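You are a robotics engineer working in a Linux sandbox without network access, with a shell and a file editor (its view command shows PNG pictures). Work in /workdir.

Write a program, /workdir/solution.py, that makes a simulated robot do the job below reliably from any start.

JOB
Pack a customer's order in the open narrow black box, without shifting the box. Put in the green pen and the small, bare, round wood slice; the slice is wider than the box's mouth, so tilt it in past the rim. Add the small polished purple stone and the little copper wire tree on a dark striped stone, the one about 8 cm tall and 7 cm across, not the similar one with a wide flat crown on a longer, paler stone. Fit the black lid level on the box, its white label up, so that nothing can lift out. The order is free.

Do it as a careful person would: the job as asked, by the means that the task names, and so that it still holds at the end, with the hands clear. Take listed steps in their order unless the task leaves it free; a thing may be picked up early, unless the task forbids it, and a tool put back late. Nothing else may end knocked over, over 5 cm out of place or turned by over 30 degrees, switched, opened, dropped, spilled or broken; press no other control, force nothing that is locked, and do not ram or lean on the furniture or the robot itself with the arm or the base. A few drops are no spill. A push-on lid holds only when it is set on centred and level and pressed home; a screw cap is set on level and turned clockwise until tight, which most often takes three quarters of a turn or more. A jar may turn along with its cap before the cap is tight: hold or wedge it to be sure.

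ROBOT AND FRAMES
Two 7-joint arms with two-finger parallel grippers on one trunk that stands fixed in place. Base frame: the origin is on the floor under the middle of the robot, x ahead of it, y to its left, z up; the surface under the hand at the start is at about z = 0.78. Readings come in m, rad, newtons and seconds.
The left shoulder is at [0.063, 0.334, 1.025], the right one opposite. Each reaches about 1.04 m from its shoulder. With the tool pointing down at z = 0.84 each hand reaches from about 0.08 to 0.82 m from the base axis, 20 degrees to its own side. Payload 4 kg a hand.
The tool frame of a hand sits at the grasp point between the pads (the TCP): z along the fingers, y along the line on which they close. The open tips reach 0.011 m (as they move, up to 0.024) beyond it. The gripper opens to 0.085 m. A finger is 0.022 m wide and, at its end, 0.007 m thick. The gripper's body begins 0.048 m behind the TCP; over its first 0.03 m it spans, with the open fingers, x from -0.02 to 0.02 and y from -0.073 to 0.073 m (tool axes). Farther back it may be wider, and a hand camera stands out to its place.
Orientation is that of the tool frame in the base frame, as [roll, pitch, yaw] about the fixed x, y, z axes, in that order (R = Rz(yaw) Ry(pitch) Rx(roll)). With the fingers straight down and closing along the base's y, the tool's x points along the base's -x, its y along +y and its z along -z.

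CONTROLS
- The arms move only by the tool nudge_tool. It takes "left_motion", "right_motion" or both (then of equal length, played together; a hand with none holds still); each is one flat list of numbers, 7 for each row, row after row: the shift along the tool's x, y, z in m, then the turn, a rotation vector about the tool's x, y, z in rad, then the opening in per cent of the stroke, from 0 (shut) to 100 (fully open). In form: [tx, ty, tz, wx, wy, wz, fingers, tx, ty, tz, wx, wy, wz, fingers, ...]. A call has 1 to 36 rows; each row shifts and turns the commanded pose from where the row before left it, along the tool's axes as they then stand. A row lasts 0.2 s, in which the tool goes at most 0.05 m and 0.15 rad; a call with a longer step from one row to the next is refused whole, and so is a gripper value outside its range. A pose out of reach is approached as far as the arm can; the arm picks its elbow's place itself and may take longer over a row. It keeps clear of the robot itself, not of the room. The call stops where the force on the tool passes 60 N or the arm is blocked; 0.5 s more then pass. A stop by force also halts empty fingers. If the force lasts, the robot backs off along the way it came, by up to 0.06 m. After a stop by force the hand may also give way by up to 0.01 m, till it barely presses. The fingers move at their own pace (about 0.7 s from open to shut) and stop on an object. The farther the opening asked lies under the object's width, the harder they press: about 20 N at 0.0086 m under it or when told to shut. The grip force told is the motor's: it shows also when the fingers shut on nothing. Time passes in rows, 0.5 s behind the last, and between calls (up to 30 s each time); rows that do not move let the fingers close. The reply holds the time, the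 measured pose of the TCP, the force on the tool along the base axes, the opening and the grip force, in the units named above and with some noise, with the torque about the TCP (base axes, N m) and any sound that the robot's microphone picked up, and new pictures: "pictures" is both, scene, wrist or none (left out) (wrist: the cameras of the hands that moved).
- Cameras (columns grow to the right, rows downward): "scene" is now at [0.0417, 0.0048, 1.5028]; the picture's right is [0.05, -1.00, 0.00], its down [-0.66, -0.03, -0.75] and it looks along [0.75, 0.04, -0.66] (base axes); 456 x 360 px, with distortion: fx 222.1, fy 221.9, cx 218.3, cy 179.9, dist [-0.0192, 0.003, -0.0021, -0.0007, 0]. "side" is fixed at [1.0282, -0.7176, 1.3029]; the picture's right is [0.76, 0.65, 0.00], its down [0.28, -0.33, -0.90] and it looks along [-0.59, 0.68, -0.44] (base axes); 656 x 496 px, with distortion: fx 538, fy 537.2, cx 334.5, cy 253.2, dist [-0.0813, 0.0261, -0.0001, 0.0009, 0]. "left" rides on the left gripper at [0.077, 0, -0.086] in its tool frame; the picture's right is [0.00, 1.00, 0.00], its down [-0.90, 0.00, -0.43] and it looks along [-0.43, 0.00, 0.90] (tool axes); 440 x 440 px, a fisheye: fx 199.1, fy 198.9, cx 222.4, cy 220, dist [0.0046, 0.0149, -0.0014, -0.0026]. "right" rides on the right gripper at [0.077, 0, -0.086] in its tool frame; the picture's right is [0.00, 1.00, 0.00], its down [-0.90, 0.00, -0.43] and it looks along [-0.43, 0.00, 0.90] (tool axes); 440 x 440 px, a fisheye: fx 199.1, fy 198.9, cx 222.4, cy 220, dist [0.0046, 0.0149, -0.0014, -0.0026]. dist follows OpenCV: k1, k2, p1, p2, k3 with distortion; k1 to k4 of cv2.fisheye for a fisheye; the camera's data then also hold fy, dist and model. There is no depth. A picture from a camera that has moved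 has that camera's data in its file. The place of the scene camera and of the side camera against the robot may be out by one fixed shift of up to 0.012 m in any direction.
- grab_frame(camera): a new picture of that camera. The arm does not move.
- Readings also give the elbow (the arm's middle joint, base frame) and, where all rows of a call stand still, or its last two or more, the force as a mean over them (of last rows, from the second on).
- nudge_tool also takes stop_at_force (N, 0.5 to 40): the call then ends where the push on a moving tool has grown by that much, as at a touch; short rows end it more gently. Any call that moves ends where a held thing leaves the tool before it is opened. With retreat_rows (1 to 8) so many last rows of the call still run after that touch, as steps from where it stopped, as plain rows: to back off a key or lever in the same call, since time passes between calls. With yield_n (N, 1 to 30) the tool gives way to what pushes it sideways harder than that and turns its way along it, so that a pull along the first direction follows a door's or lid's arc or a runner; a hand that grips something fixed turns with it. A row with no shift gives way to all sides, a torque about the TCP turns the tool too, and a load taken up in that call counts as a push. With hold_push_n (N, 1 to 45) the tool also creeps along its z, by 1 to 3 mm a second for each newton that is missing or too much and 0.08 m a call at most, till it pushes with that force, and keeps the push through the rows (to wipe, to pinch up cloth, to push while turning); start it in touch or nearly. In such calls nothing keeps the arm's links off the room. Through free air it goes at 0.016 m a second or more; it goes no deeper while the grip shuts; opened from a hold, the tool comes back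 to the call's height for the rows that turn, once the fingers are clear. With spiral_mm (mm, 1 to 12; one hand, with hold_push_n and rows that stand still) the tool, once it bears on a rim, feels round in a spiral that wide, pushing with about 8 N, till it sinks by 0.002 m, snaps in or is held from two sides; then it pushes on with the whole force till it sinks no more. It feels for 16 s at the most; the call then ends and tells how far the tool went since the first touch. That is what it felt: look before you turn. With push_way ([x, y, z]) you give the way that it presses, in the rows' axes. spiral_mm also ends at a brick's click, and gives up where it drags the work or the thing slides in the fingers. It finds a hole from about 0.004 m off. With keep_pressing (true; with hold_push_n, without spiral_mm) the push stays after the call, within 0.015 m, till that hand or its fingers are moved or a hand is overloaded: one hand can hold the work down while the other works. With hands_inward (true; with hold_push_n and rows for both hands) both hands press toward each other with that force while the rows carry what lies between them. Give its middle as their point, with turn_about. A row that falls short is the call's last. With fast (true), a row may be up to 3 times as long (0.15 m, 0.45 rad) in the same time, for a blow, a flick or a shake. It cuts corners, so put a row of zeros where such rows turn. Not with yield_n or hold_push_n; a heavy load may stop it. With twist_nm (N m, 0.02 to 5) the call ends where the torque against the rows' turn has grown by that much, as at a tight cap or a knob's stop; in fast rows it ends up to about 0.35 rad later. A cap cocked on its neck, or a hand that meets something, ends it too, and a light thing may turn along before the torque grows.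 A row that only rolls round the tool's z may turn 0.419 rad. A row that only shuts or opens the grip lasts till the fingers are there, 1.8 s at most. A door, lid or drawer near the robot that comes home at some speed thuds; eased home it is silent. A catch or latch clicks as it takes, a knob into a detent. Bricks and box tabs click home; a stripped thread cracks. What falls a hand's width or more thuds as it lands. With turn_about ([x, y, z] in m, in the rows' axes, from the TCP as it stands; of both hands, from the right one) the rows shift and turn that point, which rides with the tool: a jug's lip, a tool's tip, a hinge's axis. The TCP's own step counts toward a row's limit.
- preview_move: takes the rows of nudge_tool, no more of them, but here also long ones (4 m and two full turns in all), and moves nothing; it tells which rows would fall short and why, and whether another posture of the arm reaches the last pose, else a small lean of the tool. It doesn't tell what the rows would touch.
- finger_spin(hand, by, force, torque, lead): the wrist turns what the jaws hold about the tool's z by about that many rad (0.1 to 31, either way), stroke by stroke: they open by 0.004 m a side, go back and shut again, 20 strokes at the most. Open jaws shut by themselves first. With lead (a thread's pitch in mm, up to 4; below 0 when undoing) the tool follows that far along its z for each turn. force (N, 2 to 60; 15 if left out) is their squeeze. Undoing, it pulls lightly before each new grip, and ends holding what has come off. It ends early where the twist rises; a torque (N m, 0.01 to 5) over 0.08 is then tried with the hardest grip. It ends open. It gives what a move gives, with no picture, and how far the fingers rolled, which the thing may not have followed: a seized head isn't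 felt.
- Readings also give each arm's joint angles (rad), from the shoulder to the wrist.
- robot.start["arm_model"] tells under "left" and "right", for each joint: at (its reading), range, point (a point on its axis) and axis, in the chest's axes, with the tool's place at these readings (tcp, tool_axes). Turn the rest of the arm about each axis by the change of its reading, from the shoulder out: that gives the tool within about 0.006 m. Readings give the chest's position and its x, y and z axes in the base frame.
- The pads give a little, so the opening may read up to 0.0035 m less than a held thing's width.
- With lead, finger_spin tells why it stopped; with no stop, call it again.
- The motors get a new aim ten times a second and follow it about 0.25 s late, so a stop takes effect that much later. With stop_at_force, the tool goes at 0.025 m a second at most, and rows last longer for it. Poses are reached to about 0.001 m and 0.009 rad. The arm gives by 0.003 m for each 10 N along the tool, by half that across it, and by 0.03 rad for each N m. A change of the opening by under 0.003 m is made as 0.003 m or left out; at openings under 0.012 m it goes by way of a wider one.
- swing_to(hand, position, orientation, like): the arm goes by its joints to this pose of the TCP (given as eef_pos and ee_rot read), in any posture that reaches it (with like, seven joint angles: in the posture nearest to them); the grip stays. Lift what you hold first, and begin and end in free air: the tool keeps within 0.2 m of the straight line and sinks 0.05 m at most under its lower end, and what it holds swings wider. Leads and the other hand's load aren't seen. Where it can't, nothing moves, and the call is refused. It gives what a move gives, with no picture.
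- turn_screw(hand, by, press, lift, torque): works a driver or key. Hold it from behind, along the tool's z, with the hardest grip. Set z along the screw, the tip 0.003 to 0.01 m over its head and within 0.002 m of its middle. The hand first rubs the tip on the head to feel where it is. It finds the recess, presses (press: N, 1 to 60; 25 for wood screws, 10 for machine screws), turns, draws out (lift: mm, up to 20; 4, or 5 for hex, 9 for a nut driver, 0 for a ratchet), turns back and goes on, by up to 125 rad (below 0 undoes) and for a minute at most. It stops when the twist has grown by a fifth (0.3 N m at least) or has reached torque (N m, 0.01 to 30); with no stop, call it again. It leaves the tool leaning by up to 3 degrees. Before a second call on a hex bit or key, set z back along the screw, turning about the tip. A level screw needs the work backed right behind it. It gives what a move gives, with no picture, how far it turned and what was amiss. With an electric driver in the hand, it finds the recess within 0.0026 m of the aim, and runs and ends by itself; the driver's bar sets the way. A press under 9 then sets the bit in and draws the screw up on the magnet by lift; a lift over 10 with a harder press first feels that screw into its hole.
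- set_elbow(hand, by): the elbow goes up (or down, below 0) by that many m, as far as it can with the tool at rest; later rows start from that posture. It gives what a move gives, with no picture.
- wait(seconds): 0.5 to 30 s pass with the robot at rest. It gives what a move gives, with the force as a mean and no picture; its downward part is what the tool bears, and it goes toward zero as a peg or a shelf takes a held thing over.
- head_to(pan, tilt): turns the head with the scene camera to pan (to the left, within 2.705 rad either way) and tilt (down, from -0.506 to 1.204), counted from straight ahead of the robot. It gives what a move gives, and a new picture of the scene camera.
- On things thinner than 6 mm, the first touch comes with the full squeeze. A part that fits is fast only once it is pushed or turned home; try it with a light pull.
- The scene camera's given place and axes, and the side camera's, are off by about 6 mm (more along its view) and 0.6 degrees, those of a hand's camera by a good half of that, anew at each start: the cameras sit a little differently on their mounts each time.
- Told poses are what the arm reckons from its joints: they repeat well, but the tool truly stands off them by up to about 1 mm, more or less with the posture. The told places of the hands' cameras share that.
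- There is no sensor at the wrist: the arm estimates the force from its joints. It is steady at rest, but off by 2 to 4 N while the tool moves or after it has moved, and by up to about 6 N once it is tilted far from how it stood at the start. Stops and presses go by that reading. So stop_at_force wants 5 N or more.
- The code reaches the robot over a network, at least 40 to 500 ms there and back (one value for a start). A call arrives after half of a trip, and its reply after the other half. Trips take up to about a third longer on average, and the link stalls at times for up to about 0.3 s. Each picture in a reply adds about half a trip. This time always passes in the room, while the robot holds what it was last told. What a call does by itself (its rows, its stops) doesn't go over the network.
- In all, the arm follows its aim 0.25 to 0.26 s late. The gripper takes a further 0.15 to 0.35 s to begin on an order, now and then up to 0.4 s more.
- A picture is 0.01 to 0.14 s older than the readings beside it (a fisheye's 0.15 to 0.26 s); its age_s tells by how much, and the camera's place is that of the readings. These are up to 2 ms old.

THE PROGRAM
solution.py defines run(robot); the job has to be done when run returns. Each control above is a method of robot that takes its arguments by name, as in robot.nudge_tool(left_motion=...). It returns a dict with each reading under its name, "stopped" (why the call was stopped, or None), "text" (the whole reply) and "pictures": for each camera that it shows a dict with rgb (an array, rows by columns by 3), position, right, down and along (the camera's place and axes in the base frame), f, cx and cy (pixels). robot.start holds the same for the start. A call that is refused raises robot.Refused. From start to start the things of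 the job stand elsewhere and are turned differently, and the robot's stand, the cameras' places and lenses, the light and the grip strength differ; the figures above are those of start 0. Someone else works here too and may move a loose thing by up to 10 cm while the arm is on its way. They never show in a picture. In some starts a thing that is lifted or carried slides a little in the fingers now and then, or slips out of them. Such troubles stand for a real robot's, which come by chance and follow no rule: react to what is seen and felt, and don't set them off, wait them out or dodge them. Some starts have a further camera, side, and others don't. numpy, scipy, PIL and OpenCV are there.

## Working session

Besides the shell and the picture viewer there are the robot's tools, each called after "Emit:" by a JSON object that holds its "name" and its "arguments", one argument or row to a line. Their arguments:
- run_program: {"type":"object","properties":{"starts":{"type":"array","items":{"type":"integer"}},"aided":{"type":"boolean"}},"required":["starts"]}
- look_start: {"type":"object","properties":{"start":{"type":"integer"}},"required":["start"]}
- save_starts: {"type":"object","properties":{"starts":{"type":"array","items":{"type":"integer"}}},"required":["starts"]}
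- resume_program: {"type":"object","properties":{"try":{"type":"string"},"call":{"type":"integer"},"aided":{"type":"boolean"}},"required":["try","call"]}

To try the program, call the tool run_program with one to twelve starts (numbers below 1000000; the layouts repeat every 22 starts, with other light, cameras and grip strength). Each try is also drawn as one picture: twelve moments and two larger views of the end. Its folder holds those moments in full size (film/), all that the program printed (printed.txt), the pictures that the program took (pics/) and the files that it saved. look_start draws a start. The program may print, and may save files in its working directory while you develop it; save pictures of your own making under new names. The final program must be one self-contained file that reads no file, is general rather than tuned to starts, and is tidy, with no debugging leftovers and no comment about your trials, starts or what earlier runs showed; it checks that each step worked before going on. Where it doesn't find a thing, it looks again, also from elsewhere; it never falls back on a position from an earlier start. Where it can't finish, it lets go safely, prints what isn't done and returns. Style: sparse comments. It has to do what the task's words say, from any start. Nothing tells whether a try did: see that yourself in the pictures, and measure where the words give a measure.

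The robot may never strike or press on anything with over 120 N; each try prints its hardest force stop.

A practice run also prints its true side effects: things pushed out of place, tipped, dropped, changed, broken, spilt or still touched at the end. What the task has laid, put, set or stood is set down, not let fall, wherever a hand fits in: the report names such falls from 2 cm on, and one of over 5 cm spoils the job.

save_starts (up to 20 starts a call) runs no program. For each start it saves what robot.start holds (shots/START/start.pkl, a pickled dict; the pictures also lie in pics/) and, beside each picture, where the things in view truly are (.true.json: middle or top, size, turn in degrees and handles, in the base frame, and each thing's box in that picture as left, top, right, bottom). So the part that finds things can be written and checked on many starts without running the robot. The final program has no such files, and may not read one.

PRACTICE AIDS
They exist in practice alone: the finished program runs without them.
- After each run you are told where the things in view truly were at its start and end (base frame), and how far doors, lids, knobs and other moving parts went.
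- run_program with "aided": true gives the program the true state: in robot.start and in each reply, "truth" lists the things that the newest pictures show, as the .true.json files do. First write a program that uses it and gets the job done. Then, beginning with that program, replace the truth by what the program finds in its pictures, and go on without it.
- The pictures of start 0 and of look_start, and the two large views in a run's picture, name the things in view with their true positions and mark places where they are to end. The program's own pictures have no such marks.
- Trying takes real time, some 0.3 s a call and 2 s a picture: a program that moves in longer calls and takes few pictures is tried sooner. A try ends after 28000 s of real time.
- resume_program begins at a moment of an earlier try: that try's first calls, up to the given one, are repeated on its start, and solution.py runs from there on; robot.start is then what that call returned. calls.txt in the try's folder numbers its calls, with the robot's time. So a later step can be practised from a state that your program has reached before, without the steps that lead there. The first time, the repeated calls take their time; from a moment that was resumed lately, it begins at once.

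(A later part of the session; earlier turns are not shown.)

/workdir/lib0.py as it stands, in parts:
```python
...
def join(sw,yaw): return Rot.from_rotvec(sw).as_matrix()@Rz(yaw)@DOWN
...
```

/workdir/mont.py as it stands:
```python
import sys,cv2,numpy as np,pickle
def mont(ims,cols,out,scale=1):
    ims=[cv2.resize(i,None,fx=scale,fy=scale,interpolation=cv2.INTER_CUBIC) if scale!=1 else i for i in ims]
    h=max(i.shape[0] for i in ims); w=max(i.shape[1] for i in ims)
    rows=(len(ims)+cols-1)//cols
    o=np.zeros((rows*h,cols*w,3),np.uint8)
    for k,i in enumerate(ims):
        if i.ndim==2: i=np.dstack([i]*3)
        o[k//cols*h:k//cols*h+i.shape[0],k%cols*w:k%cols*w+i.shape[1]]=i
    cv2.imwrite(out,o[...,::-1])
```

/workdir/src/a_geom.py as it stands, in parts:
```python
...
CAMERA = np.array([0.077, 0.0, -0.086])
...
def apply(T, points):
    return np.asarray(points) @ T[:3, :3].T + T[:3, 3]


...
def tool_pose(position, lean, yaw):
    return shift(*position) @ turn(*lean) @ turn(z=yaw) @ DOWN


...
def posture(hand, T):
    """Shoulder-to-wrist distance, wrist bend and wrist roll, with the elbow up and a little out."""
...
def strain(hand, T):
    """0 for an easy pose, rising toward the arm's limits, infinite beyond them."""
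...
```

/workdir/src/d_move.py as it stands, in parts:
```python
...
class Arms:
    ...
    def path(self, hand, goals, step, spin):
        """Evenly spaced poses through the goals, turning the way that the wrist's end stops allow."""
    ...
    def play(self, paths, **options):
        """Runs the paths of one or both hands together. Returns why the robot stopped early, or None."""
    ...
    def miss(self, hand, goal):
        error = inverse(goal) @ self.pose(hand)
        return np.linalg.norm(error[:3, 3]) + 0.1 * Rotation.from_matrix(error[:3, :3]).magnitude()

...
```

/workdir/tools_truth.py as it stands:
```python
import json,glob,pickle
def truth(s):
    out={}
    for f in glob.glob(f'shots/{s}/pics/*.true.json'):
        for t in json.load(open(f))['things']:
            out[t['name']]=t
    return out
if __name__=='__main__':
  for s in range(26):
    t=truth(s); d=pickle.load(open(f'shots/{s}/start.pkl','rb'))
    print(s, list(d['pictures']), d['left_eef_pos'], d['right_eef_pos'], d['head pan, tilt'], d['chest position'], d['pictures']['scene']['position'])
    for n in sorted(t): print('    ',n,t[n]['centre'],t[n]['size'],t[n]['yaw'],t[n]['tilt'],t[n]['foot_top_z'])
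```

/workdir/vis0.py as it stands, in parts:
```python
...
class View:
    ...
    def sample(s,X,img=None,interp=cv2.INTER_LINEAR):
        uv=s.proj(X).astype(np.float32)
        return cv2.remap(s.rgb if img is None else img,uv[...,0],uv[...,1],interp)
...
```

View /workdir/start0/pics/000_side.png

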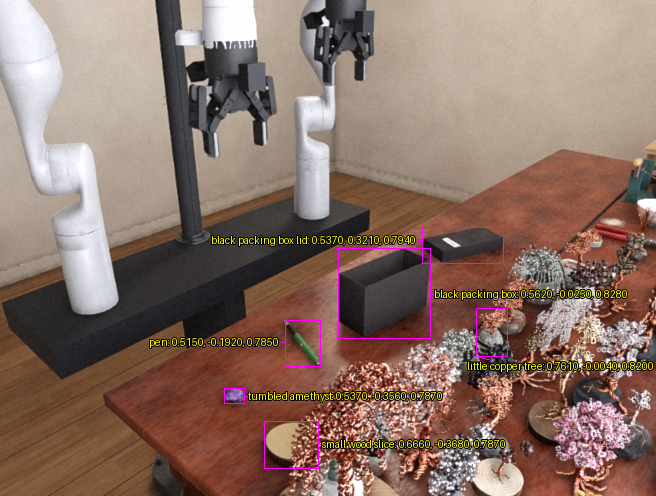

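View /workdir/start0/pics/000_scene.png

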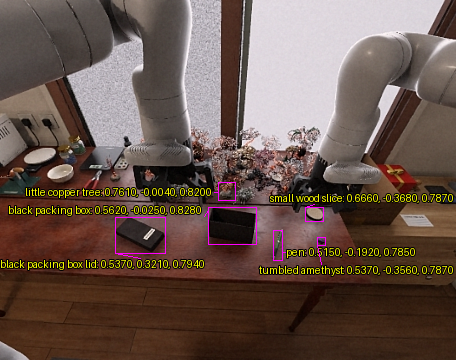

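```bash
cd /workdir && ls runs/010_start9 runs/010_start9/pics | head -60; cat runs/010_start9/log.txt; cat runs/010_start13/log.txt; python3 -c "
from tools_truth import truth
for s in range(22):
    t=truth(s)
    print(s,' | '.join('%s %s %d'%(n[-8:],[round(v,3) for v in t[n]['centre'][:2]],t[n]['yaw']) for n in sorted(t)))
"
```

```text
runs/010_start9:
calls.txt
film
film.png
log.pkl
log.txt
pics
printed.txt
solution.py

runs/010_start9/pics:
000_left.json
000_left.png
000_right.json
000_right.png
000_scene.json
000_scene.png
000_side.json
000_side.png
004_left.json
004_left.png
013_left.json
013_left.png
017_left.json
017_left.png
020_left.json
020_left.png
025_left.json
025_left.png
029_right.json
029_right.png
041_right.json
041_right.png
045_right.json
045_right.png
054_right.json
054_right.png
058_right.json
058_right.png
065_right.json
065_right.png
069_right.json
069_right.png
079_right.json
079_right.png
084_left.json
084_left.png
092_left.json
092_left.png
098_left.json
098_left.png
100_left.json
100_left.png
105_left.json
105_left.png
108_left.json
108_left.png
117_left.json
117_left.png
123_left.json
pick pen left touch False miss 0.0014 gap 0.0116 40.3
  held 0.0116 pen [-0.  3.  5.] yaw 3 tilt 2 z [0.905, 0.915]
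  over 0.0112 pen [1. 3. 4.] yaw 4 tilt 29 z [0.887, 0.961]
  down touch True [-0.   0.4 -1.9] pen [-7. 17.  8.] yaw -186 tilt 54 z [0.78, 0.796] | box [ 0.  0. 48.] yaw -90 tilt 0 z [0.78, 0.877]
  after False pen [-7. 17.  8.] yaw -186 tilt 54 z [0.78, 0.796] | box [ 0.  0. 48.] yaw -90 tilt 0 z [0.78, 0.877]
pick stone right touch False miss 0.0013 gap 0.0216 35.4
TROUBLE the right hand did not get there (stopped in row 7 (right hand): the held thing left the tool; the commanded pose is now the measured one)
TROUBLE moved
pick stone right touch False miss 0.0012 gap 0.0112 0.1
  held 0.0112 stone [  -2.   -1. -898.] yaw 0 tilt 180 z [0.0, 0.014]
TROUBLE lost
pick stone right touch False miss 0.0004 gap 0.0112 0.1
  held 0.0112 stone [  -1.   -0. -897.] yaw -0 tilt 180 z [0.0, 0.014]
TROUBLE lost
pick stone right touch False miss 0.0012 gap 0.0112 0.1
  held 0.0112 stone [  -1.    0. -899.] yaw -0 tilt 180 z [0.0, 0.014]
TROUBLE lost
pick slice left touch False miss 0.0009 gap 0.0676 37.1
  held 0.0676 slice [-0. -0.  7.] yaw -0 tilt 0 z [0.907, 0.922]
  over 0.0676 slice [ 0. -0.  7.] yaw -0 tilt 53 z [0.879, 0.96]
  down touch False [-0.3  1.3  0.5] slice [31.  0. 34.] yaw -247 tilt 53 z [0.774, 0.855] | box [ 0.  0. 48.] yaw -90 tilt 0 z [0.78, 0.877]
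  after False pen [-7. 17.  8.] yaw -186 tilt 54 z [0.78, 0.796] | slice [34. -1. 29.] yaw -255 tilt 37 z [0.779, 0.839] | box [ 0.  0. 48.] yaw -90 tilt 0 z [0.78, 0.877]
pick tree left touch False miss 0.0004 gap 0.0656 39.0
  held 0.0648 tree [ 0.  1. 39.] yaw -3 tilt 2 z [0.903, 0.985]
  over 0.0648 tree [ 0.  0. 39.] yaw -3 tilt 2 z [0.887, 0.969]
  down touch True [ 0.2 -3.4  4.5] tree [-22.   0.  50.] yaw -11 tilt 1 z [0.79, 0.871] | box [ 0.  1. 48.] yaw -91 tilt 0 z [0.78, 0.877]
  after False pen [-3. 25.  8.] yaw -182 tilt 53 z [0.779, 0.797] | slice [37. -0. 29.] yaw -256 tilt 37 z [0.779, 0.839] | tree [-26.  -5.  46.] yaw -23 tilt 7 z [0.781, 0.871] | box [-1.  0. 48.] yaw -91 tilt 0 z [0.78, 0.877]
pick lid left touch False miss 0.0024 gap 0.0708 32.4
  held 0.0708 lid [-1. -0. 12.] yaw -90 tilt 1 z [0.903, 0.933]
  over 0.0708 lid [-0. -0. 13.] yaw -90 tilt 0 z [0.887, 0.917]
  down touch True [ 0.3  0.5 27.7] lid [  1.  -0. 111.] yaw -270 tilt 0 z [0.877, 0.905] | box [-0. -0. 48.] yaw -90 tilt 0 z [0.78, 0.877]
  after False pen [-3. 25.  8.] yaw -182 tilt 53 z [0.779, 0.797] | slice [37. -0. 29.] yaw -256 tilt 37 z [0.779, 0.839] | tree [-26.  -5.  46.] yaw -24 tilt 7 z [0.781, 0.871] | lid [  1.  -0. 111.] yaw -270 tilt 0 z [0.877, 0.905] | box [-0. -0. 48.] yaw -90 tilt 0 z [0.78, 0.877]
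pick pen right touch False miss 0.0035 gap 0.0 25.4
TROUBLE the right hand did not get there (stopped in row 3 (right hand): the held thing left the tool; the commanded pose is now the measured one)
TROUBLE moved
pick pen right touch False miss 0.0040 gap 0.0 24.9
TROUBLE the right hand did not get there (stopped in row 3 (right hand): the held thing left the tool; the commanded pose is now the measured one)
TROUBLE moved
pick pen right touch False miss 0.0031 gap 0.0 25.1
TROUBLE the right hand did not get there (stopped in row 3 (right hand): the held thing left the tool; the commanded pose is now the measured one)
pick stone right touch False miss 0.0016 gap 0.0216 32.0
  held 0.0216 stone [ 1. -0.  6.] yaw -1 tilt 0 z [0.904, 0.918]
  over 0.0216 stone [0. 0. 6.] yaw -1 tilt 11 z [0.888, 0.906]
  down touch False [ 0.3 -0.7  1.2] stone [33.  0. 12.] yaw -91 tilt 11 z [0.783, 0.801] | box [ 0.  0. 48.] yaw -90 tilt 0 z [0.78, 0.877]
  after False stone [33.  0. 11.] yaw -90 tilt 0 z [0.784, 0.798] | box [ 0.  0. 48.] yaw -90 tilt 0 z [0.78, 0.877]
pick slice right touch False miss 0.0013 gap 0.068 32.7
  held 0.068 slice [1. 2. 7.] yaw -1 tilt 0 z [0.908, 0.922]
  over 0.068 slice [1. 2. 7.] yaw -1 tilt 53 z [0.882, 0.96]
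  down touch False [-0.9 -0.6 -0.9] slice [33.  0. 34.] yaw -46 tilt 51 z [0.776, 0.851] | box [ 0.  0. 48.] yaw -90 tilt 0 z [0.78, 0.877]
  after False stone [35. -5. 11.] yaw -92 tilt 0 z [0.784, 0.798] | slice [35.  1. 30.] yaw -48 tilt 40 z [0.777, 0.844] | box [ 0.  0. 48.] yaw -90 tilt 0 z [0.78, 0.877]
pick tree left touch False miss 0.0012 gap 0.0652 34.1
  held 0.0652 tree [ 1. -0. 39.] yaw -0 tilt 0 z [0.904, 0.983]
  over 0.0652 tree [-0. -2. 39.] yaw -1 tilt 1 z [0.888, 0.968]
  down touch False [ 0.3 -0.4 -0.2] tree [-22.  -1.  46.] yaw -10 tilt 0 z [0.786, 0.866] | box [ 2.  0. 48.] yaw -90 tilt 0 z [0.78, 0.877]
  after False stone [35. -6. 11.] yaw -94 tilt 0 z [0.784, 0.798] | slice [36.  0. 30.] yaw -47 tilt 39 z [0.776, 0.844] | tree [-21.  -1.  44.] yaw -13 tilt 0 z [0.784, 0.863] | box [-1. -0. 48.] yaw -89 tilt 0 z [0.78, 0.877]
pick lid left touch False miss 0.0014 gap 0.0731 28.2
  held 0.0731 lid [ 0.  0. 14.] yaw 270 tilt 0 z [0.904, 0.933]
  over 0.0731 lid [ 0.  0. 13.] yaw -90 tilt 0 z [0.888, 0.917]
  down touch True [ 0.  -0.4 26.9] lid [ -1.  -0. 111.] yaw -270 tilt 0 z [0.877, 0.905] | box [ 0.  0. 48.] yaw -90 tilt 0 z [0.78, 0.877]
  after False stone [35. -6. 11.] yaw -94 tilt 0 z [0.784, 0.798] | slice [36.  0. 30.] yaw -47 tilt 39 z [0.776, 0.844] | tree [-21.  -1.  44.] yaw -13 tilt 0 z [0.784, 0.863] | lid [-1. -0. 86.] yaw -270 tilt 0 z [0.852, 0.88] | box [ 0.  0. 48.] yaw -90 tilt 0 z [0.78, 0.877]
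0 king box [0.562, -0.025] -9 |  box lid [0.537, 0.321] -24 | per tree [0.761, -0.004] -90 | pen [0.515, -0.192] 157 | od slice [0.666, -0.368] -21 | amethyst [0.537, -0.356] 48
1 king box [0.492, 0.283] -17 |  box lid [0.5, 0.111] -78 | per tree [0.758, 0.139] -90 | per tree [0.801, 0.361] -90 | per tree [0.665, 0.058] 1 | pen [0.502, -0.057] 137 | od slice [0.63, -0.13] 175 | ad plant [0.753, 0.253] -90 | amethyst [0.45, -0.321] -99
2 king box [0.55, 0.05] 0 |  box lid [0.458, 0.254] 9 | per tree [0.666, 0.094] -141 | pen [0.434, -0.027] 31 | od slice [0.639, -0.023] -75 | ad plant [0.753, 0.253] -90 | amethyst [0.454, -0.404] -37
3 king box [0.576, 0.098] -100 |  box lid [0.575, 0.358] 32 | per tree [0.811, 0.096] -90 | pen [0.515, -0.043] -60 | od slice [0.51, -0.216] -12 | amethyst [0.602, -0.047] 119
4 king box [0.428, 0.058] -7 |  box lid [0.58, 0.227] 136 | per tree [0.554, 0.038] -102 | pen [0.537, -0.123] -94 | od slice [0.632, -0.1] -70 | amethyst [0.533, -0.262] 50
5 king box [0.633, 0.026] -147 |  box lid [0.585, 0.255] 80 | per tree [0.811, 0.096] -90 | pen [0.606, -0.251] 108 | od slice [0.474, 0.018] 138 | amethyst [0.668, -0.203] 72
6 king box [0.588, -0.049] -92 |  box lid [0.652, 0.421] -3 | per tree [0.639, -0.141] 97 | pen [0.519, -0.165] 155 | od slice [0.633, -0.39] -161 | amethyst [0.497, -0.363] 163
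7 king box [0.625, -0.027] 6 |  box lid [0.597, 0.283] -153 | per tree [0.761, 0.046] -90 | pen [0.499, 0.093] -36 | od slice [0.424, -0.241] 102 | ad plant [0.753, 0.253] -90 | amethyst [0.547, -0.026] 81
8 king box [0.432, 0.096] -6 |  box lid [0.455, 0.378] 84 | per tree [0.761, 0.096] -90 | pen [0.619, -0.201] 10 | od slice [0.558, -0.05] 26 | amethyst [0.442, -0.042] 78
9 king box [0.425, 0.083] 22 |  box lid [0.559, 0.438] -104 | per tree [0.602, 0.028] 119 | pen [0.5, -0.108] 49 | od slice [0.588, -0.238] 170 | amethyst [0.481, -0.334] -42
10 king box [0.627, 0.096] -2 |  box lid [0.479, 0.366] -53 | per tree [0.761, 0.046] -90 | pen [0.566, -0.295] 42 | od slice [0.597, -0.138] -24 | amethyst [0.454, -0.291] -129
11 king box [0.627, 0.054] 164 |  box lid [0.55, 0.384] -6 | per tree [0.761, 0.096] -90 | pen [0.617, -0.209] 48 | od slice [0.59, -0.331] -17 | amethyst [0.667, -0.327] 7
12 king box [0.438, 0.058] -133 |  box lid [0.592, 0.438] 90 | per tree [0.59, 0.043] -60 | pen [0.434, -0.168] 17 | od slice [0.588, -0.223] 43 | amethyst [0.446, -0.283] -150
13 hip tree [0.794, -0.269] -90 | nder pot [0.757, -0.327] -90 | king box [0.586, -0.017] 79 |  box lid [0.416, 0.251] 176 | hip tree [0.762, -0.191] -90 |  carving [0.77, -0.408] -90 | per tree [0.617, 0.182] 29 | pen [0.427, -0.39] -83 | od slice [0.442, -0.237] -23 | amethyst [0.62, -0.319] 75 | d pebble [0.768, -0.409] -90
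14 king box [0.567, 0.085] 116 |  box lid [0.493, 0.355] 6 | per tree [0.811, 0.046] -90 | pen [0.543, -0.02] -166 | od slice [0.505, -0.182] 6 | amethyst [0.628, -0.407] 22
15 king box [0.438, 0.138] -169 |  box lid [0.421, 0.415] 73 | per tree [0.571, 0.213] -163 | pen [0.5, -0.012] -167 | od slice [0.579, -0.341] -123 | amethyst [0.364, -0.263] -105
16 king box [0.501, 0.087] 166 |  box lid [0.532, 0.271] 60 | per tree [0.811, 0.096] -90 | pen [0.535, -0.051] -177 | od slice [0.661, 0.067] -100 | amethyst [0.675, -0.091] 141
17 king box [0.47, 0.231] 32 |  box lid [0.514, 0.448] 51 | per tree [0.801, 0.361] -90 | per tree [0.632, 0.056] -91 | pen [0.452, -0.355] -23 | od slice [0.426, -0.047] 21 | ad plant [0.753, 0.253] -90 | amethyst [0.653, -0.103] 75
18 hip tree [0.776, -0.087] -90 | king box [0.494, 0.118] -147 |  box lid [0.435, 0.319] 44 | ead tree [0.798, 0.013] -90 | per tree [0.708, 0.139] -90 | hip tree [0.712, -0.141] -90 | wisteria [0.812, 0.106] -90 | per tree [0.581, -0.098] -176 | hip tree [0.81, 0.233] -90 | pen [0.469, -0.121] -55 | ad plant [0.692, -0.036] -90 | od slice [0.525, -0.25] 157 | ad plant [0.703, 0.253] -90 | amethyst [0.445, -0.397] 151
19 king box [0.556, 0.089] 69 |  box lid [0.482, 0.297] 91 | hip tree [0.762, -0.141] -90 | per tree [0.614, -0.048] -129 | pen [0.562, -0.242] -178 | od slice [0.542, -0.147] -98 | amethyst [0.566, -0.301] -66
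20 hip tree [0.794, -0.169] -90 | nder pot [0.757, -0.227] -90 | king box [0.617, 0.11] -11 |  box lid [0.636, 0.492] 86 | per tree [0.758, 0.189] -90 | hip tree [0.762, -0.091] -90 | per tree [0.761, 0.096] -90 | pen [0.429, -0.041] 57 | od slice [0.552, -0.319] 164 | ad plant [0.753, 0.303] -90 | amethyst [0.397, -0.351] 127
21 king box [0.4, 0.026] 109 |  box lid [0.501, 0.438] 49 | per tree [0.598, 0.038] -97 | pen [0.45, -0.247] 18 | od slice [0.434, -0.384] 179 | amethyst [0.517, -0.126] 40
```

```bash
cd /workdir && python3 -c "
import pickle
from mont import mont
ims=[]
for s in (0,5,6):
    d=pickle.load(open(f'shots/{s}/start.pkl','rb'))
    ims+= [d['pictures']['left']['rgb'],d['pictures']['right']['rgb'],d['pictures']['scene']['rgb']]
    print(d['left_eef_pos'],d['right_eef_pos'],d['left_ee_rot'],d['right_ee_rot'],{k:v for k,v in d['pictures']['left'].items() if k!='rgb'})
mont(ims,3,'v/a.png')
"; cat runs/010_start9/calls.txt | head -12; tail -3 runs/010_start9/calls.txt
```

```text
[0.3635, 0.0974, 1.168] [0.4089, -0.2108, 1.1038] [-3.14, 0.0, -3.142] [3.138, 0.0, -3.14] {'position': array([0.2861, 0.0976, 1.2539]), 'right': array([ 1.e-04,  1.e+00, -0.e+00]), 'down': array([ 9.021e-01, -1.000e-04,  4.315e-01]), 'along': array([ 0.4315, -0.    , -0.9021]), 'f': 199.1, 'cx': 222.4, 'cy': 220.0, 'fy': 198.9, 'dist': array([ 0.0046,  0.0149, -0.0014, -0.0026]), 'model': 'fisheye', 'age_s': 0.214}
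[0.3556, 0.1232, 1.1531] [0.4361, -0.1455, 1.0993] [3.141, 0.0, -3.142] [-3.142, 0.0, -3.141] {'position': array([0.2783, 0.1237, 1.2391]), 'right': array([ 1.e-03,  1.e+00, -5.e-04]), 'down': array([ 9.026e-01, -7.000e-04,  4.305e-01]), 'along': array([ 4.305e-01, -9.000e-04, -9.026e-01]), 'f': 199.1, 'cx': 222.4, 'cy': 220.0, 'fy': 198.9, 'dist': array([ 0.0046,  0.0149, -0.0014, -0.0026]), 'model': 'fisheye', 'age_s': 0.219}
[0.3707, 0.0652, 1.136] [0.3901, -0.2436, 1.1246] [3.14, -0.002, 3.14] [3.141, 0.002, 3.142] {'position': array([0.2931, 0.0654, 1.2221]), 'right': array([8.0e-04, 1.0e+00, 2.7e-03]), 'down': array([ 0.9035, -0.0019,  0.4285]), 'along': array([ 0.4285,  0.0021, -0.9035]), 'f': 199.1, 'cx': 222.4, 'cy': 220.0, 'fy': 198.9, 'dist': array([ 0.0046,  0.0149, -0.0014, -0.0026]), 'model': 'fisheye', 'age_s': 0.18}
1 3.7 s nudge_tool
2 9.7 s nudge_tool
3 10.1 s grab_frame
4 12.0 s nudge_tool
5 14.2 s nudge_tool
6 15.6 s nudge_tool
7 17.4 s nudge_tool
8 19.6 s nudge_tool
9 21.9 s nudge_tool
10 22.4 s grab_frame
11 28.4 s nudge_tool
12 29.8 s nudge_tool
121 252.5 s nudge_tool
122 253.6 s nudge_tool
123 254.1 s grab_frame
```

View /workdir/v/a.png

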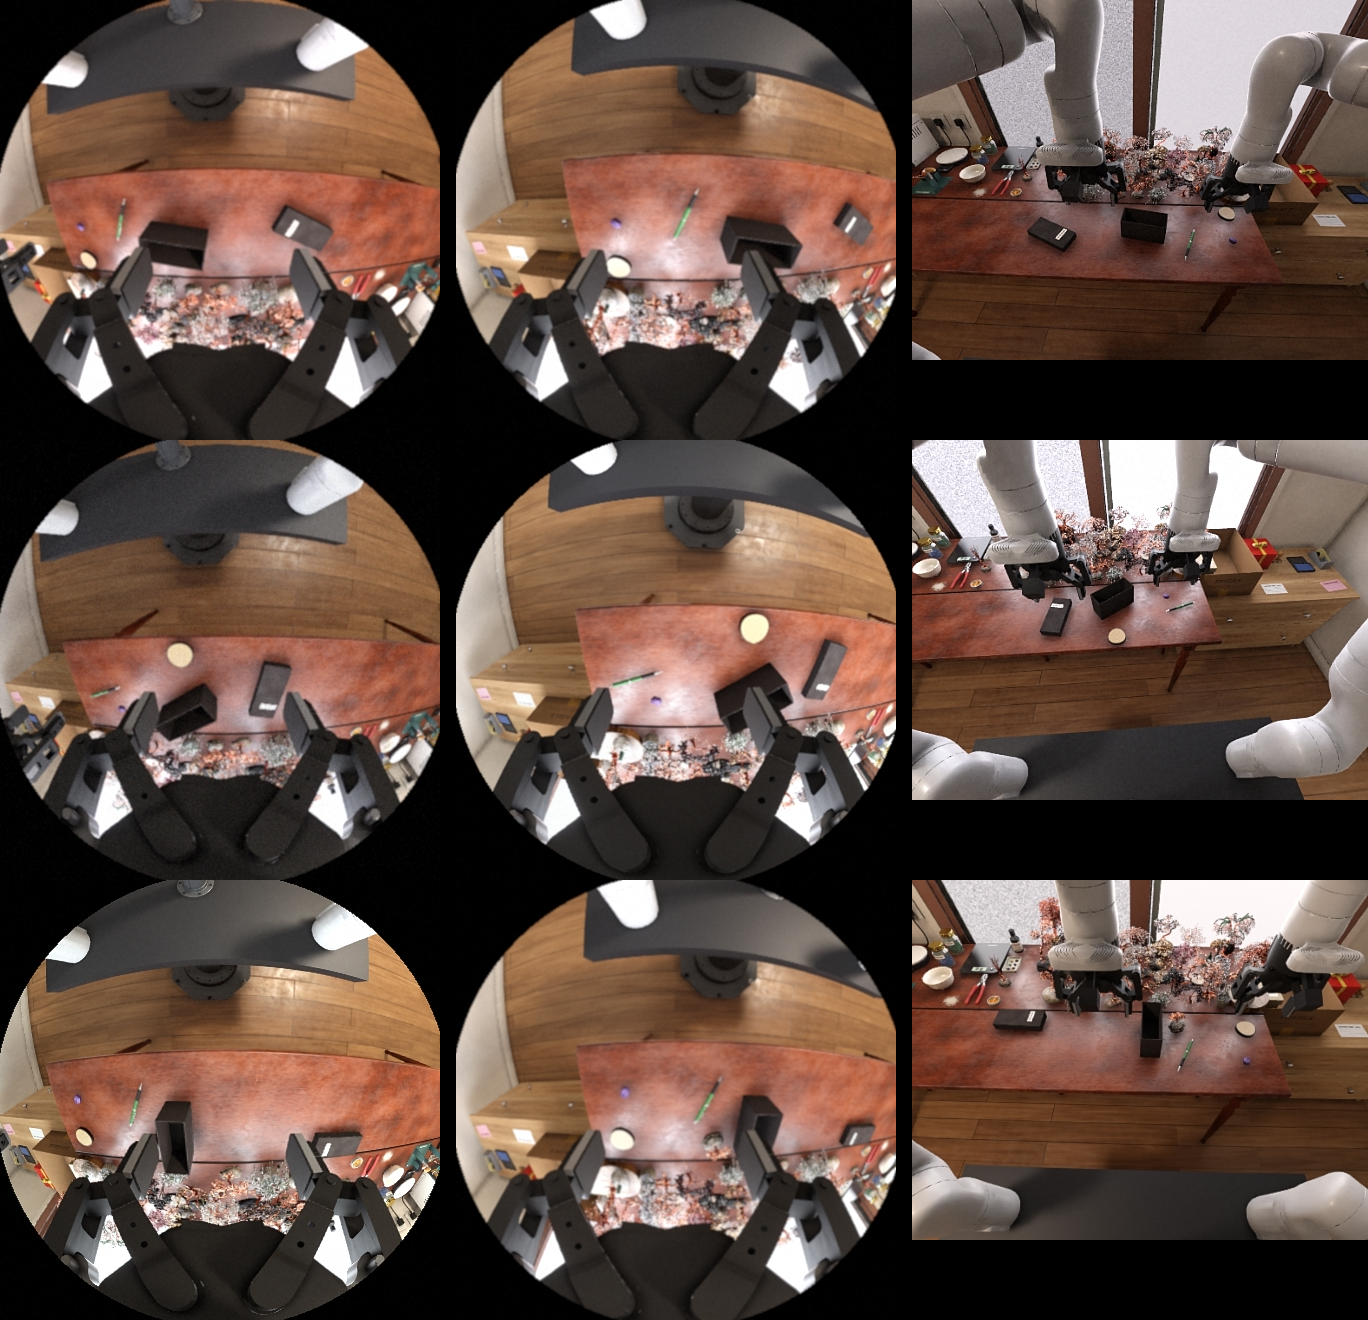

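```bash
cd /workdir && python3 -c "
import pickle,numpy as np,cv2
from vis0 import *
D=pickle.load(open('treeviews.pkl','rb'))
ims=[]
for s,(shots,cal,c,yaw) in D.items():
    print(s,len(shots),np.round(cal,4),c,yaw)
    for d in shots[::3]:
        v=View(d,cal); C=np.array([c[0],c[1],0.815]); w=C-v.p; dist=np.linalg.norm(w); w/=dist
        r=np.cross(w,[0,0,1]); r/=np.linalg.norm(r); dn=np.cross(w,r)
        g=np.linspace(-0.06,0.06,190); X=C+g[None,:,None]*r+g[:,None,None]*dn
        im=v.sample(X,interp=cv2.INTER_CUBIC).copy(); cv2.putText(im,'%.2f %d'%(dist,np.degrees(np.arctan2(-w[1],-w[0]))-yaw),(2,12),0,0.4,(255,255,0)); ims.append(im)
mont(ims,7,'v/a.png')
"
```

```text
15 20 [-0.0005  0.0008 -0.0002  0.0021 -0.0017 -0.0015] (0.571, 0.213) -163
9 16 [-0.0009 -0.0033 -0.002  -0.002  -0.0025 -0.0015] (0.602, 0.028) 119
13 18 [ 0.0017 -0.0013 -0.007  -0.0024 -0.0059 -0.0012] (0.617, 0.182) 29
```

View /workdir/v/a.png

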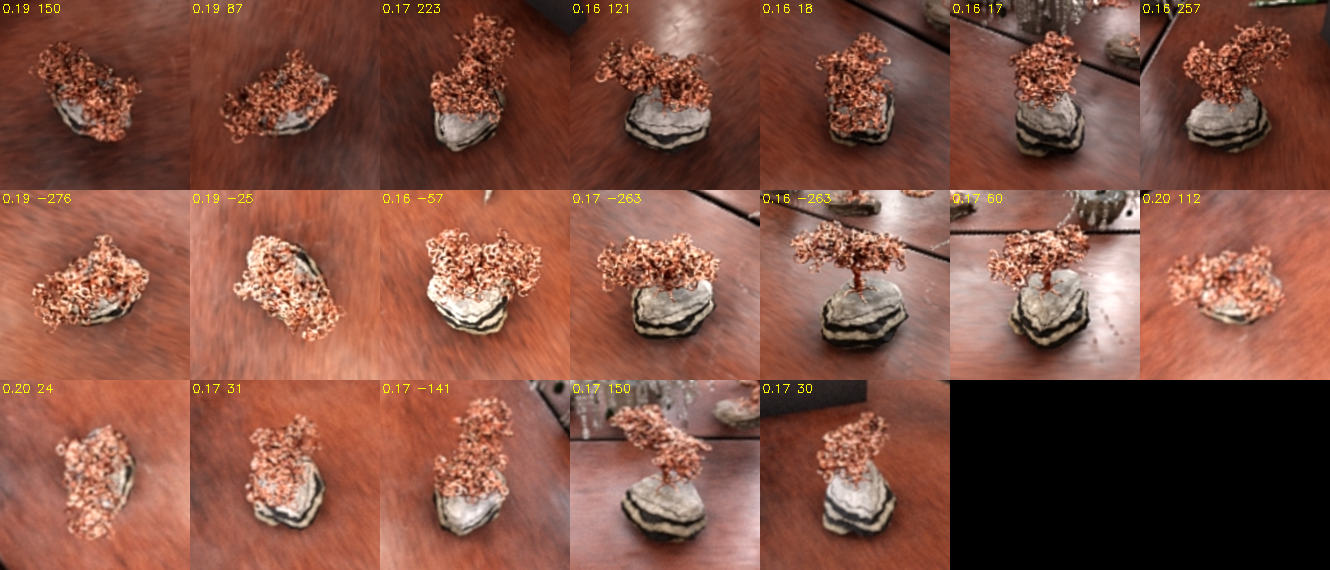

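```bash
cd /workdir && cat > t8.py <<'EOF'
exec(open('src/a_geom.py').read())
ST=[(0.50,0.47,1.06,1.2,0.0),(0.57,0.44,0.98,1.9,0.25),(0.46,0.38,0.96,2.6,0.0),(0.58,0.32,1.06,3.3,0.3),(0.50,0.27,0.96,4.3,0.0),(0.56,0.20,0.97,4.6,0.4),(0.47,0.15,1.04,3.6,0.0),(0.57,0.10,0.98,2.6,0.35),(0.54,0.04,0.96,1.4,0.4)]
for x,y,z,yaw,lean in ST:
    L=tool_pose((x,y,z),np.array([0,-lean,0]),yaw); R=tool_pose((x,y-0.46,z),np.array([0,-lean,0]),-yaw)
    print(np.round(posture('left',L),2),round(strain('left',L),2),np.round(posture('right',R),2),round(strain('right',R),2),np.round(apply(L,CAMERA),2),np.round(apply(R,CAMERA),2),np.round(L[:3,2],2))
EOF
python3 t8.py
```

```text
[0.57 1.53 4.94] 0.0 [0.65 1.66 2.19] 0.0 [0.47 0.4  1.15] [0.47 0.08 1.15] [ 0.  0. -1.]
[0.51 1.04 4.05] 0.0 [0.59 1.27 3.02] 0.0 [0.57 0.37 1.07] [0.57 0.05 1.07] [ 0.25  0.   -0.97]
[0.47 1.21 3.2 ] 0.0 [0.53 1.29 3.69] 0.0 [0.53 0.34 1.05] [ 0.53 -0.04  1.05] [-0.  0. -1.]
[0.54 1.2  2.42] 0.0 [0.57 1.31 4.21] 0.0 [0.63 0.33 1.16] [ 0.63 -0.15  1.16] [ 0.3  -0.   -0.96]
[0.5  1.25 1.29] 0.0 [0.52 1.27 5.15] 0.0 [0.53 0.34 1.05] [ 0.53 -0.26  1.05] [-0. -0. -1.]
[0.46 0.98 0.54] 0.7 [0.45 0.92 5.61] 0.38 [0.53 0.28 1.05] [ 0.53 -0.34  1.05] [ 0.39 -0.   -0.92]
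[0.55 1.46 1.78] 0.0 [0.52 1.43 4.17] 0.0 [0.54 0.18 1.13] [ 0.54 -0.34  1.13] [-0. -0. -1.]
[0.53 1.12 2.51] 0.0 [0.47 0.93 3.23] 0.0 [0.6  0.06 1.08] [ 0.6  -0.32  1.08] [ 0.34  0.   -0.94]
[0.51 1.12 3.47] 0.0 [0.43 0.77 1.96] 0.19 [ 0.49 -0.04  1.03] [ 0.49 -0.34  1.03] [ 0.39  0.   -0.92]
```

```bash
cd /workdir && cat > src/x_survey.py <<'EOF'

import pickle
ST=[(0.50,0.47,1.06,1.2,0.0),(0.57,0.44,0.98,1.9,0.25),(0.46,0.38,0.96,2.6,0.0),(0.58,0.32,1.06,3.3,0.3),(0.50,0.27,0.96,4.3,0.0),(0.56,0.20,0.97,4.5,0.35),(0.47,0.15,1.04,3.6,0.0),(0.57,0.10,0.98,2.6,0.35),(0.54,0.04,0.96,1.4,0.35)]
def run(robot):
    arms=Arms(robot); S=[]
    for x,y,z,yaw,lean in ST:
        G={'left':tool_pose((x,y,z),np.array([0,-lean,0]),yaw),'right':tool_pose((x,y-0.46,z),np.array([0,-lean,0]),-yaw)}
        st=arms.play({h:arms.path(h,[G[h]],0.04,0.14) for h in G})
        m=[round(arms.miss(h,G[h]),4) for h in G]
        if st or max(m)>0.004: print(st,m)
        for h in G:
            r=robot.grab_frame(camera=h); d=dict(r['pictures'][h]); d.update(cam=h,truth=r.get('truth'),pos=r[h+'_eef_pos'],rot=r[h+'_ee_rot'],gap=r[h+'_finger_gap']); S.append(d)
    pickle.dump(S,open('log.pkl','wb'))
EOF
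cat src/a_geom.py src/c_plan.py src/d_move.py src/x_survey.py > solution.py
```

```text
(no output)
```

Emit:
{"name": "run_program", "arguments": {
  "starts": [0,6],
  "aided": true
}}

```text
start 0: the program crashed; ended at 4 s after 2 calls; force stops 0; side effects: none; picture: runs/012_start0/film.png
truly, at the start (base frame, m): pen middle [0.515, -0.192, 0.785], turned 157.0 degrees; black packing box middle [0.562, -0.025, 0.828], turned -9.0 degrees; small wood slice middle [0.666, -0.368, 0.787], turned -21.0 degrees; little copper tree middle [0.761, -0.004, 0.82], turned -90.0 degrees; tumbled amethyst middle [0.537, -0.356, 0.787], turned 48.0 degrees; black packing box lid middle [0.537, 0.321, 0.794], turned -24.0 degrees
truly, at the end (base frame, m): pen middle [0.515, -0.192, 0.785], turned 157.0 degrees; black packing box middle [0.562, -0.025, 0.828], turned -9.0 degrees; small wood slice middle [0.666, -0.368, 0.787], turned -21.0 degrees; little copper tree middle [0.761, -0.004, 0.82], turned -90.0 degrees; tumbled amethyst middle [0.537, -0.356, 0.787], turned 48.0 degrees; black packing box lid middle [0.537, 0.321, 0.794], turned -24.0 degrees; small bead plant middle [0.742, -0.086, 0.815], turned -90.0 degrees; flat copper tree middle [0.758, 0.089, 0.821], turned -90.0 degrees; tree pendant in its resin mould middle [0.755, 0.555, 0.786], turned -90.0 degrees; trailing bead plant middle [0.753, 0.203, 0.837], turned -90.0 degrees; garnet chip tree middle [0.762, -0.191, 0.821], turned -90.0 degrees; lacy copper tree middle [0.801, 0.311, 0.846], turned -90.0 degrees; black chip tree middle [0.826, -0.137, 0.838], turned -90.0 degrees; bronze bead tree middle [0.848, -0.037, 0.82], turned -90.0 degrees; lime bead wisteria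 middle [0.862, 0.056, 0.85], turned -90.0 degrees; pliers middle [0.821, 0.632, 0.788], turned 0.0 degrees
Traceback (most recent call last):
  File "solution.py", line 464, in run
    r=robot.grab_frame(camera=h); d=dict(r['pictures'][h]); d.update(cam=h,truth=r.get('truth'),pos=r[h+'_eef_pos'],rot=r[h+'_ee_rot'],gap=r[h+'_finger_gap']); S.append(d)
                                                                                                    ~^^^^^^^^^^^^^^
KeyError: 'left_eef_pos'

start 6: the program crashed; ended at 3 s after 2 calls; force stops 0; side effects: none; picture: runs/012_start6/film.png
truly, at the start (base frame, m): pen middle [0.519, -0.165, 0.785], turned 155.0 degrees; black packing box middle [0.588, -0.049, 0.828], turned -92.0 degrees; small wood slice middle [0.633, -0.39, 0.787], turned -161.0 degrees; little copper tree middle [0.639, -0.141, 0.82], turned 97.0 degrees; tumbled amethyst middle [0.497, -0.363, 0.787], turned 163.0 degrees; black packing box lid middle [0.652, 0.421, 0.794], turned -3.0 degrees
truly, at the end (base frame, m): pen middle [0.519, -0.165, 0.785], turned 155.0 degrees; black packing box middle [0.588, -0.049, 0.828], turned -92.0 degrees; small wood slice middle [0.633, -0.39, 0.787], turned -161.0 degrees; little copper tree middle [0.639, -0.141, 0.82], turned 97.0 degrees; tumbled amethyst middle [0.497, -0.363, 0.787], turned 163.0 degrees; black packing box lid middle [0.652, 0.421, 0.794], turned -3.0 degrees; small bead plant middle [0.742, -0.086, 0.815], turned -90.0 degrees; flat copper tree middle [0.758, 0.089, 0.821], turned -90.0 degrees; tree pendant in its resin mould middle [0.755, 0.555, 0.786], turned -90.0 degrees; trailing bead plant middle [0.753, 0.203, 0.837], turned -90.0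 degrees; garnet chip tree middle [0.762, -0.191, 0.821], turned -90.0 degrees; lacy copper tree middle [0.801, 0.311, 0.846], turned -90.0 degrees; black chip tree middle [0.826, -0.137, 0.838], turned -90.0 degrees; bronze bead tree middle [0.848, -0.037, 0.82], turned -90.0 degrees; lime bead wisteria middle [0.862, 0.056, 0.85], turned -90.0 degrees; pliers middle [0.821, 0.632, 0.788], turned 0.0 degrees
Traceback (most recent call last):
  File "solution.py", line 464, in run
    r=robot.grab_frame(camera=h); d=dict(r['pictures'][h]); d.update(cam=h,truth=r.get('truth'),pos=r[h+'_eef_pos'],rot=r[h+'_ee_rot'],gap=r[h+'_finger_gap']); S.append(d)
                                                                                                    ~^^^^^^^^^^^^^^
KeyError: 'left_eef_pos'
```

```bash
cd /workdir && sed -i "s/pos=r\[h+'_eef_pos'\],rot=r\[h+'_ee_rot'\],gap=r\[h+'_finger_gap'\]/tool=arms.pose(h),gap=arms.gap(h)/" src/x_survey.py && cat src/a_geom.py src/c_plan.py src/d_move.py src/x_survey.py > solution.py
```

```text
(no output)
```

Emit:
{"name": "run_program", "arguments": {
  "starts": [0,6]
}}

```text
start 0: the program ran to its end; ended at 30 s after 27 calls; force stops 0; side effects: none; picture: runs/013_start0/film.png
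truly, at the start (base frame, m): pen middle [0.515, -0.192, 0.785], turned 157.0 degrees; black packing box middle [0.562, -0.025, 0.828], turned -9.0 degrees; small wood slice middle [0.666, -0.368, 0.787], turned -21.0 degrees; little copper tree middle [0.761, -0.004, 0.82], turned -90.0 degrees; tumbled amethyst middle [0.537, -0.356, 0.787], turned 48.0 degrees; black packing box lid middle [0.537, 0.321, 0.794], turned -24.0 degrees
truly, at the end (base frame, m): pen middle [0.515, -0.192, 0.785], turned 157.0 degrees; black packing box middle [0.562, -0.025, 0.828], turned -9.0 degrees; small wood slice middle [0.666, -0.368, 0.787], turned -21.0 degrees; little copper tree middle [0.761, -0.004, 0.82], turned -90.0 degrees; tumbled amethyst middle [0.537, -0.356, 0.787], turned 48.0 degrees; black packing box lid middle [0.537, 0.321, 0.794], turned -24.0 degrees; jade carving middle [0.77, -0.408, 0.854], turned -90.0 degrees; white pitted pebble middle [0.768, -0.409, 0.822], turned -90.0 degrees; flat copper tree middle [0.758, 0.089, 0.821], turned -90.0 degrees; bead lavender pot middle [0.757, -0.327, 0.833], turned -90.0 degrees; small bead plant middle [0.742, -0.086, 0.815], turned -90.0 degrees; coiled wire willow middle [0.797, -0.429, 0.903], turned -90.0 degrees; trailing bead plant middle [0.753, 0.203, 0.837], turned -90.0 degrees; amber chip tree middle [0.794, -0.269, 0.862], turned -90.0 degrees; bronze bead tree middle [0.848, -0.037, 0.82], turned -90.0 degrees; lime bead wisteria middle [0.862, 0.056, 0.85], turned -90.0 degrees

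start 6: the program ran to its end; ended at 26 s after 27 calls; force stops 0; side effects: none; picture: runs/013_start6/film.png
truly, at the start (base frame, m): pen middle [0.519, -0.165, 0.785], turned 155.0 degrees; black packing box middle [0.588, -0.049, 0.828], turned -92.0 degrees; small wood slice middle [0.633, -0.39, 0.787], turned -161.0 degrees; little copper tree middle [0.639, -0.141, 0.82], turned 97.0 degrees; tumbled amethyst middle [0.497, -0.363, 0.787], turned 163.0 degrees; black packing box lid middle [0.652, 0.421, 0.794], turned -3.0 degrees
truly, at the end (base frame, m): pen middle [0.519, -0.165, 0.785], turned 155.0 degrees; black packing box middle [0.588, -0.049, 0.828], turned -92.0 degrees; small wood slice middle [0.633, -0.39, 0.787], turned -161.0 degrees; little copper tree middle [0.639, -0.141, 0.82], turned 97.0 degrees; tumbled amethyst middle [0.497, -0.363, 0.787], turned 163.0 degrees; black packing box lid middle [0.652, 0.421, 0.794], turned -3.0 degrees; jade carving middle [0.77, -0.408, 0.854], turned -90.0 degrees; white pitted pebble middle [0.768, -0.409, 0.822], turned -90.0 degrees; flat copper tree middle [0.758, 0.089, 0.821], turned -90.0 degrees; bead lavender pot middle [0.757, -0.327, 0.833], turned -90.0 degrees; small bead plant middle [0.742, -0.086, 0.815], turned -90.0 degrees; coiled wire willow middle [0.797, -0.429, 0.903], turned -90.0 degrees; trailing bead plant middle [0.753, 0.203, 0.837], turned -90.0 degrees; amber chip tree middle [0.794, -0.269, 0.862], turned -90.0 degrees; bronze bead tree middle [0.848, -0.037, 0.82], turned -90.0 degrees; lime bead wisteria middle [0.862, 0.056, 0.85], turned -90.0 degrees
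```

```bash
cd /workdir && python3 -c "
import pickle
from mont import mont
S=pickle.load(open('runs/013_start0/log.pkl','rb'))
mont([d['rgb'] for d in S[0::2]]+[d['rgb'] for d in S[1::2]],5,'v/a.png',0.8)
"
```

```text
(no output)
```

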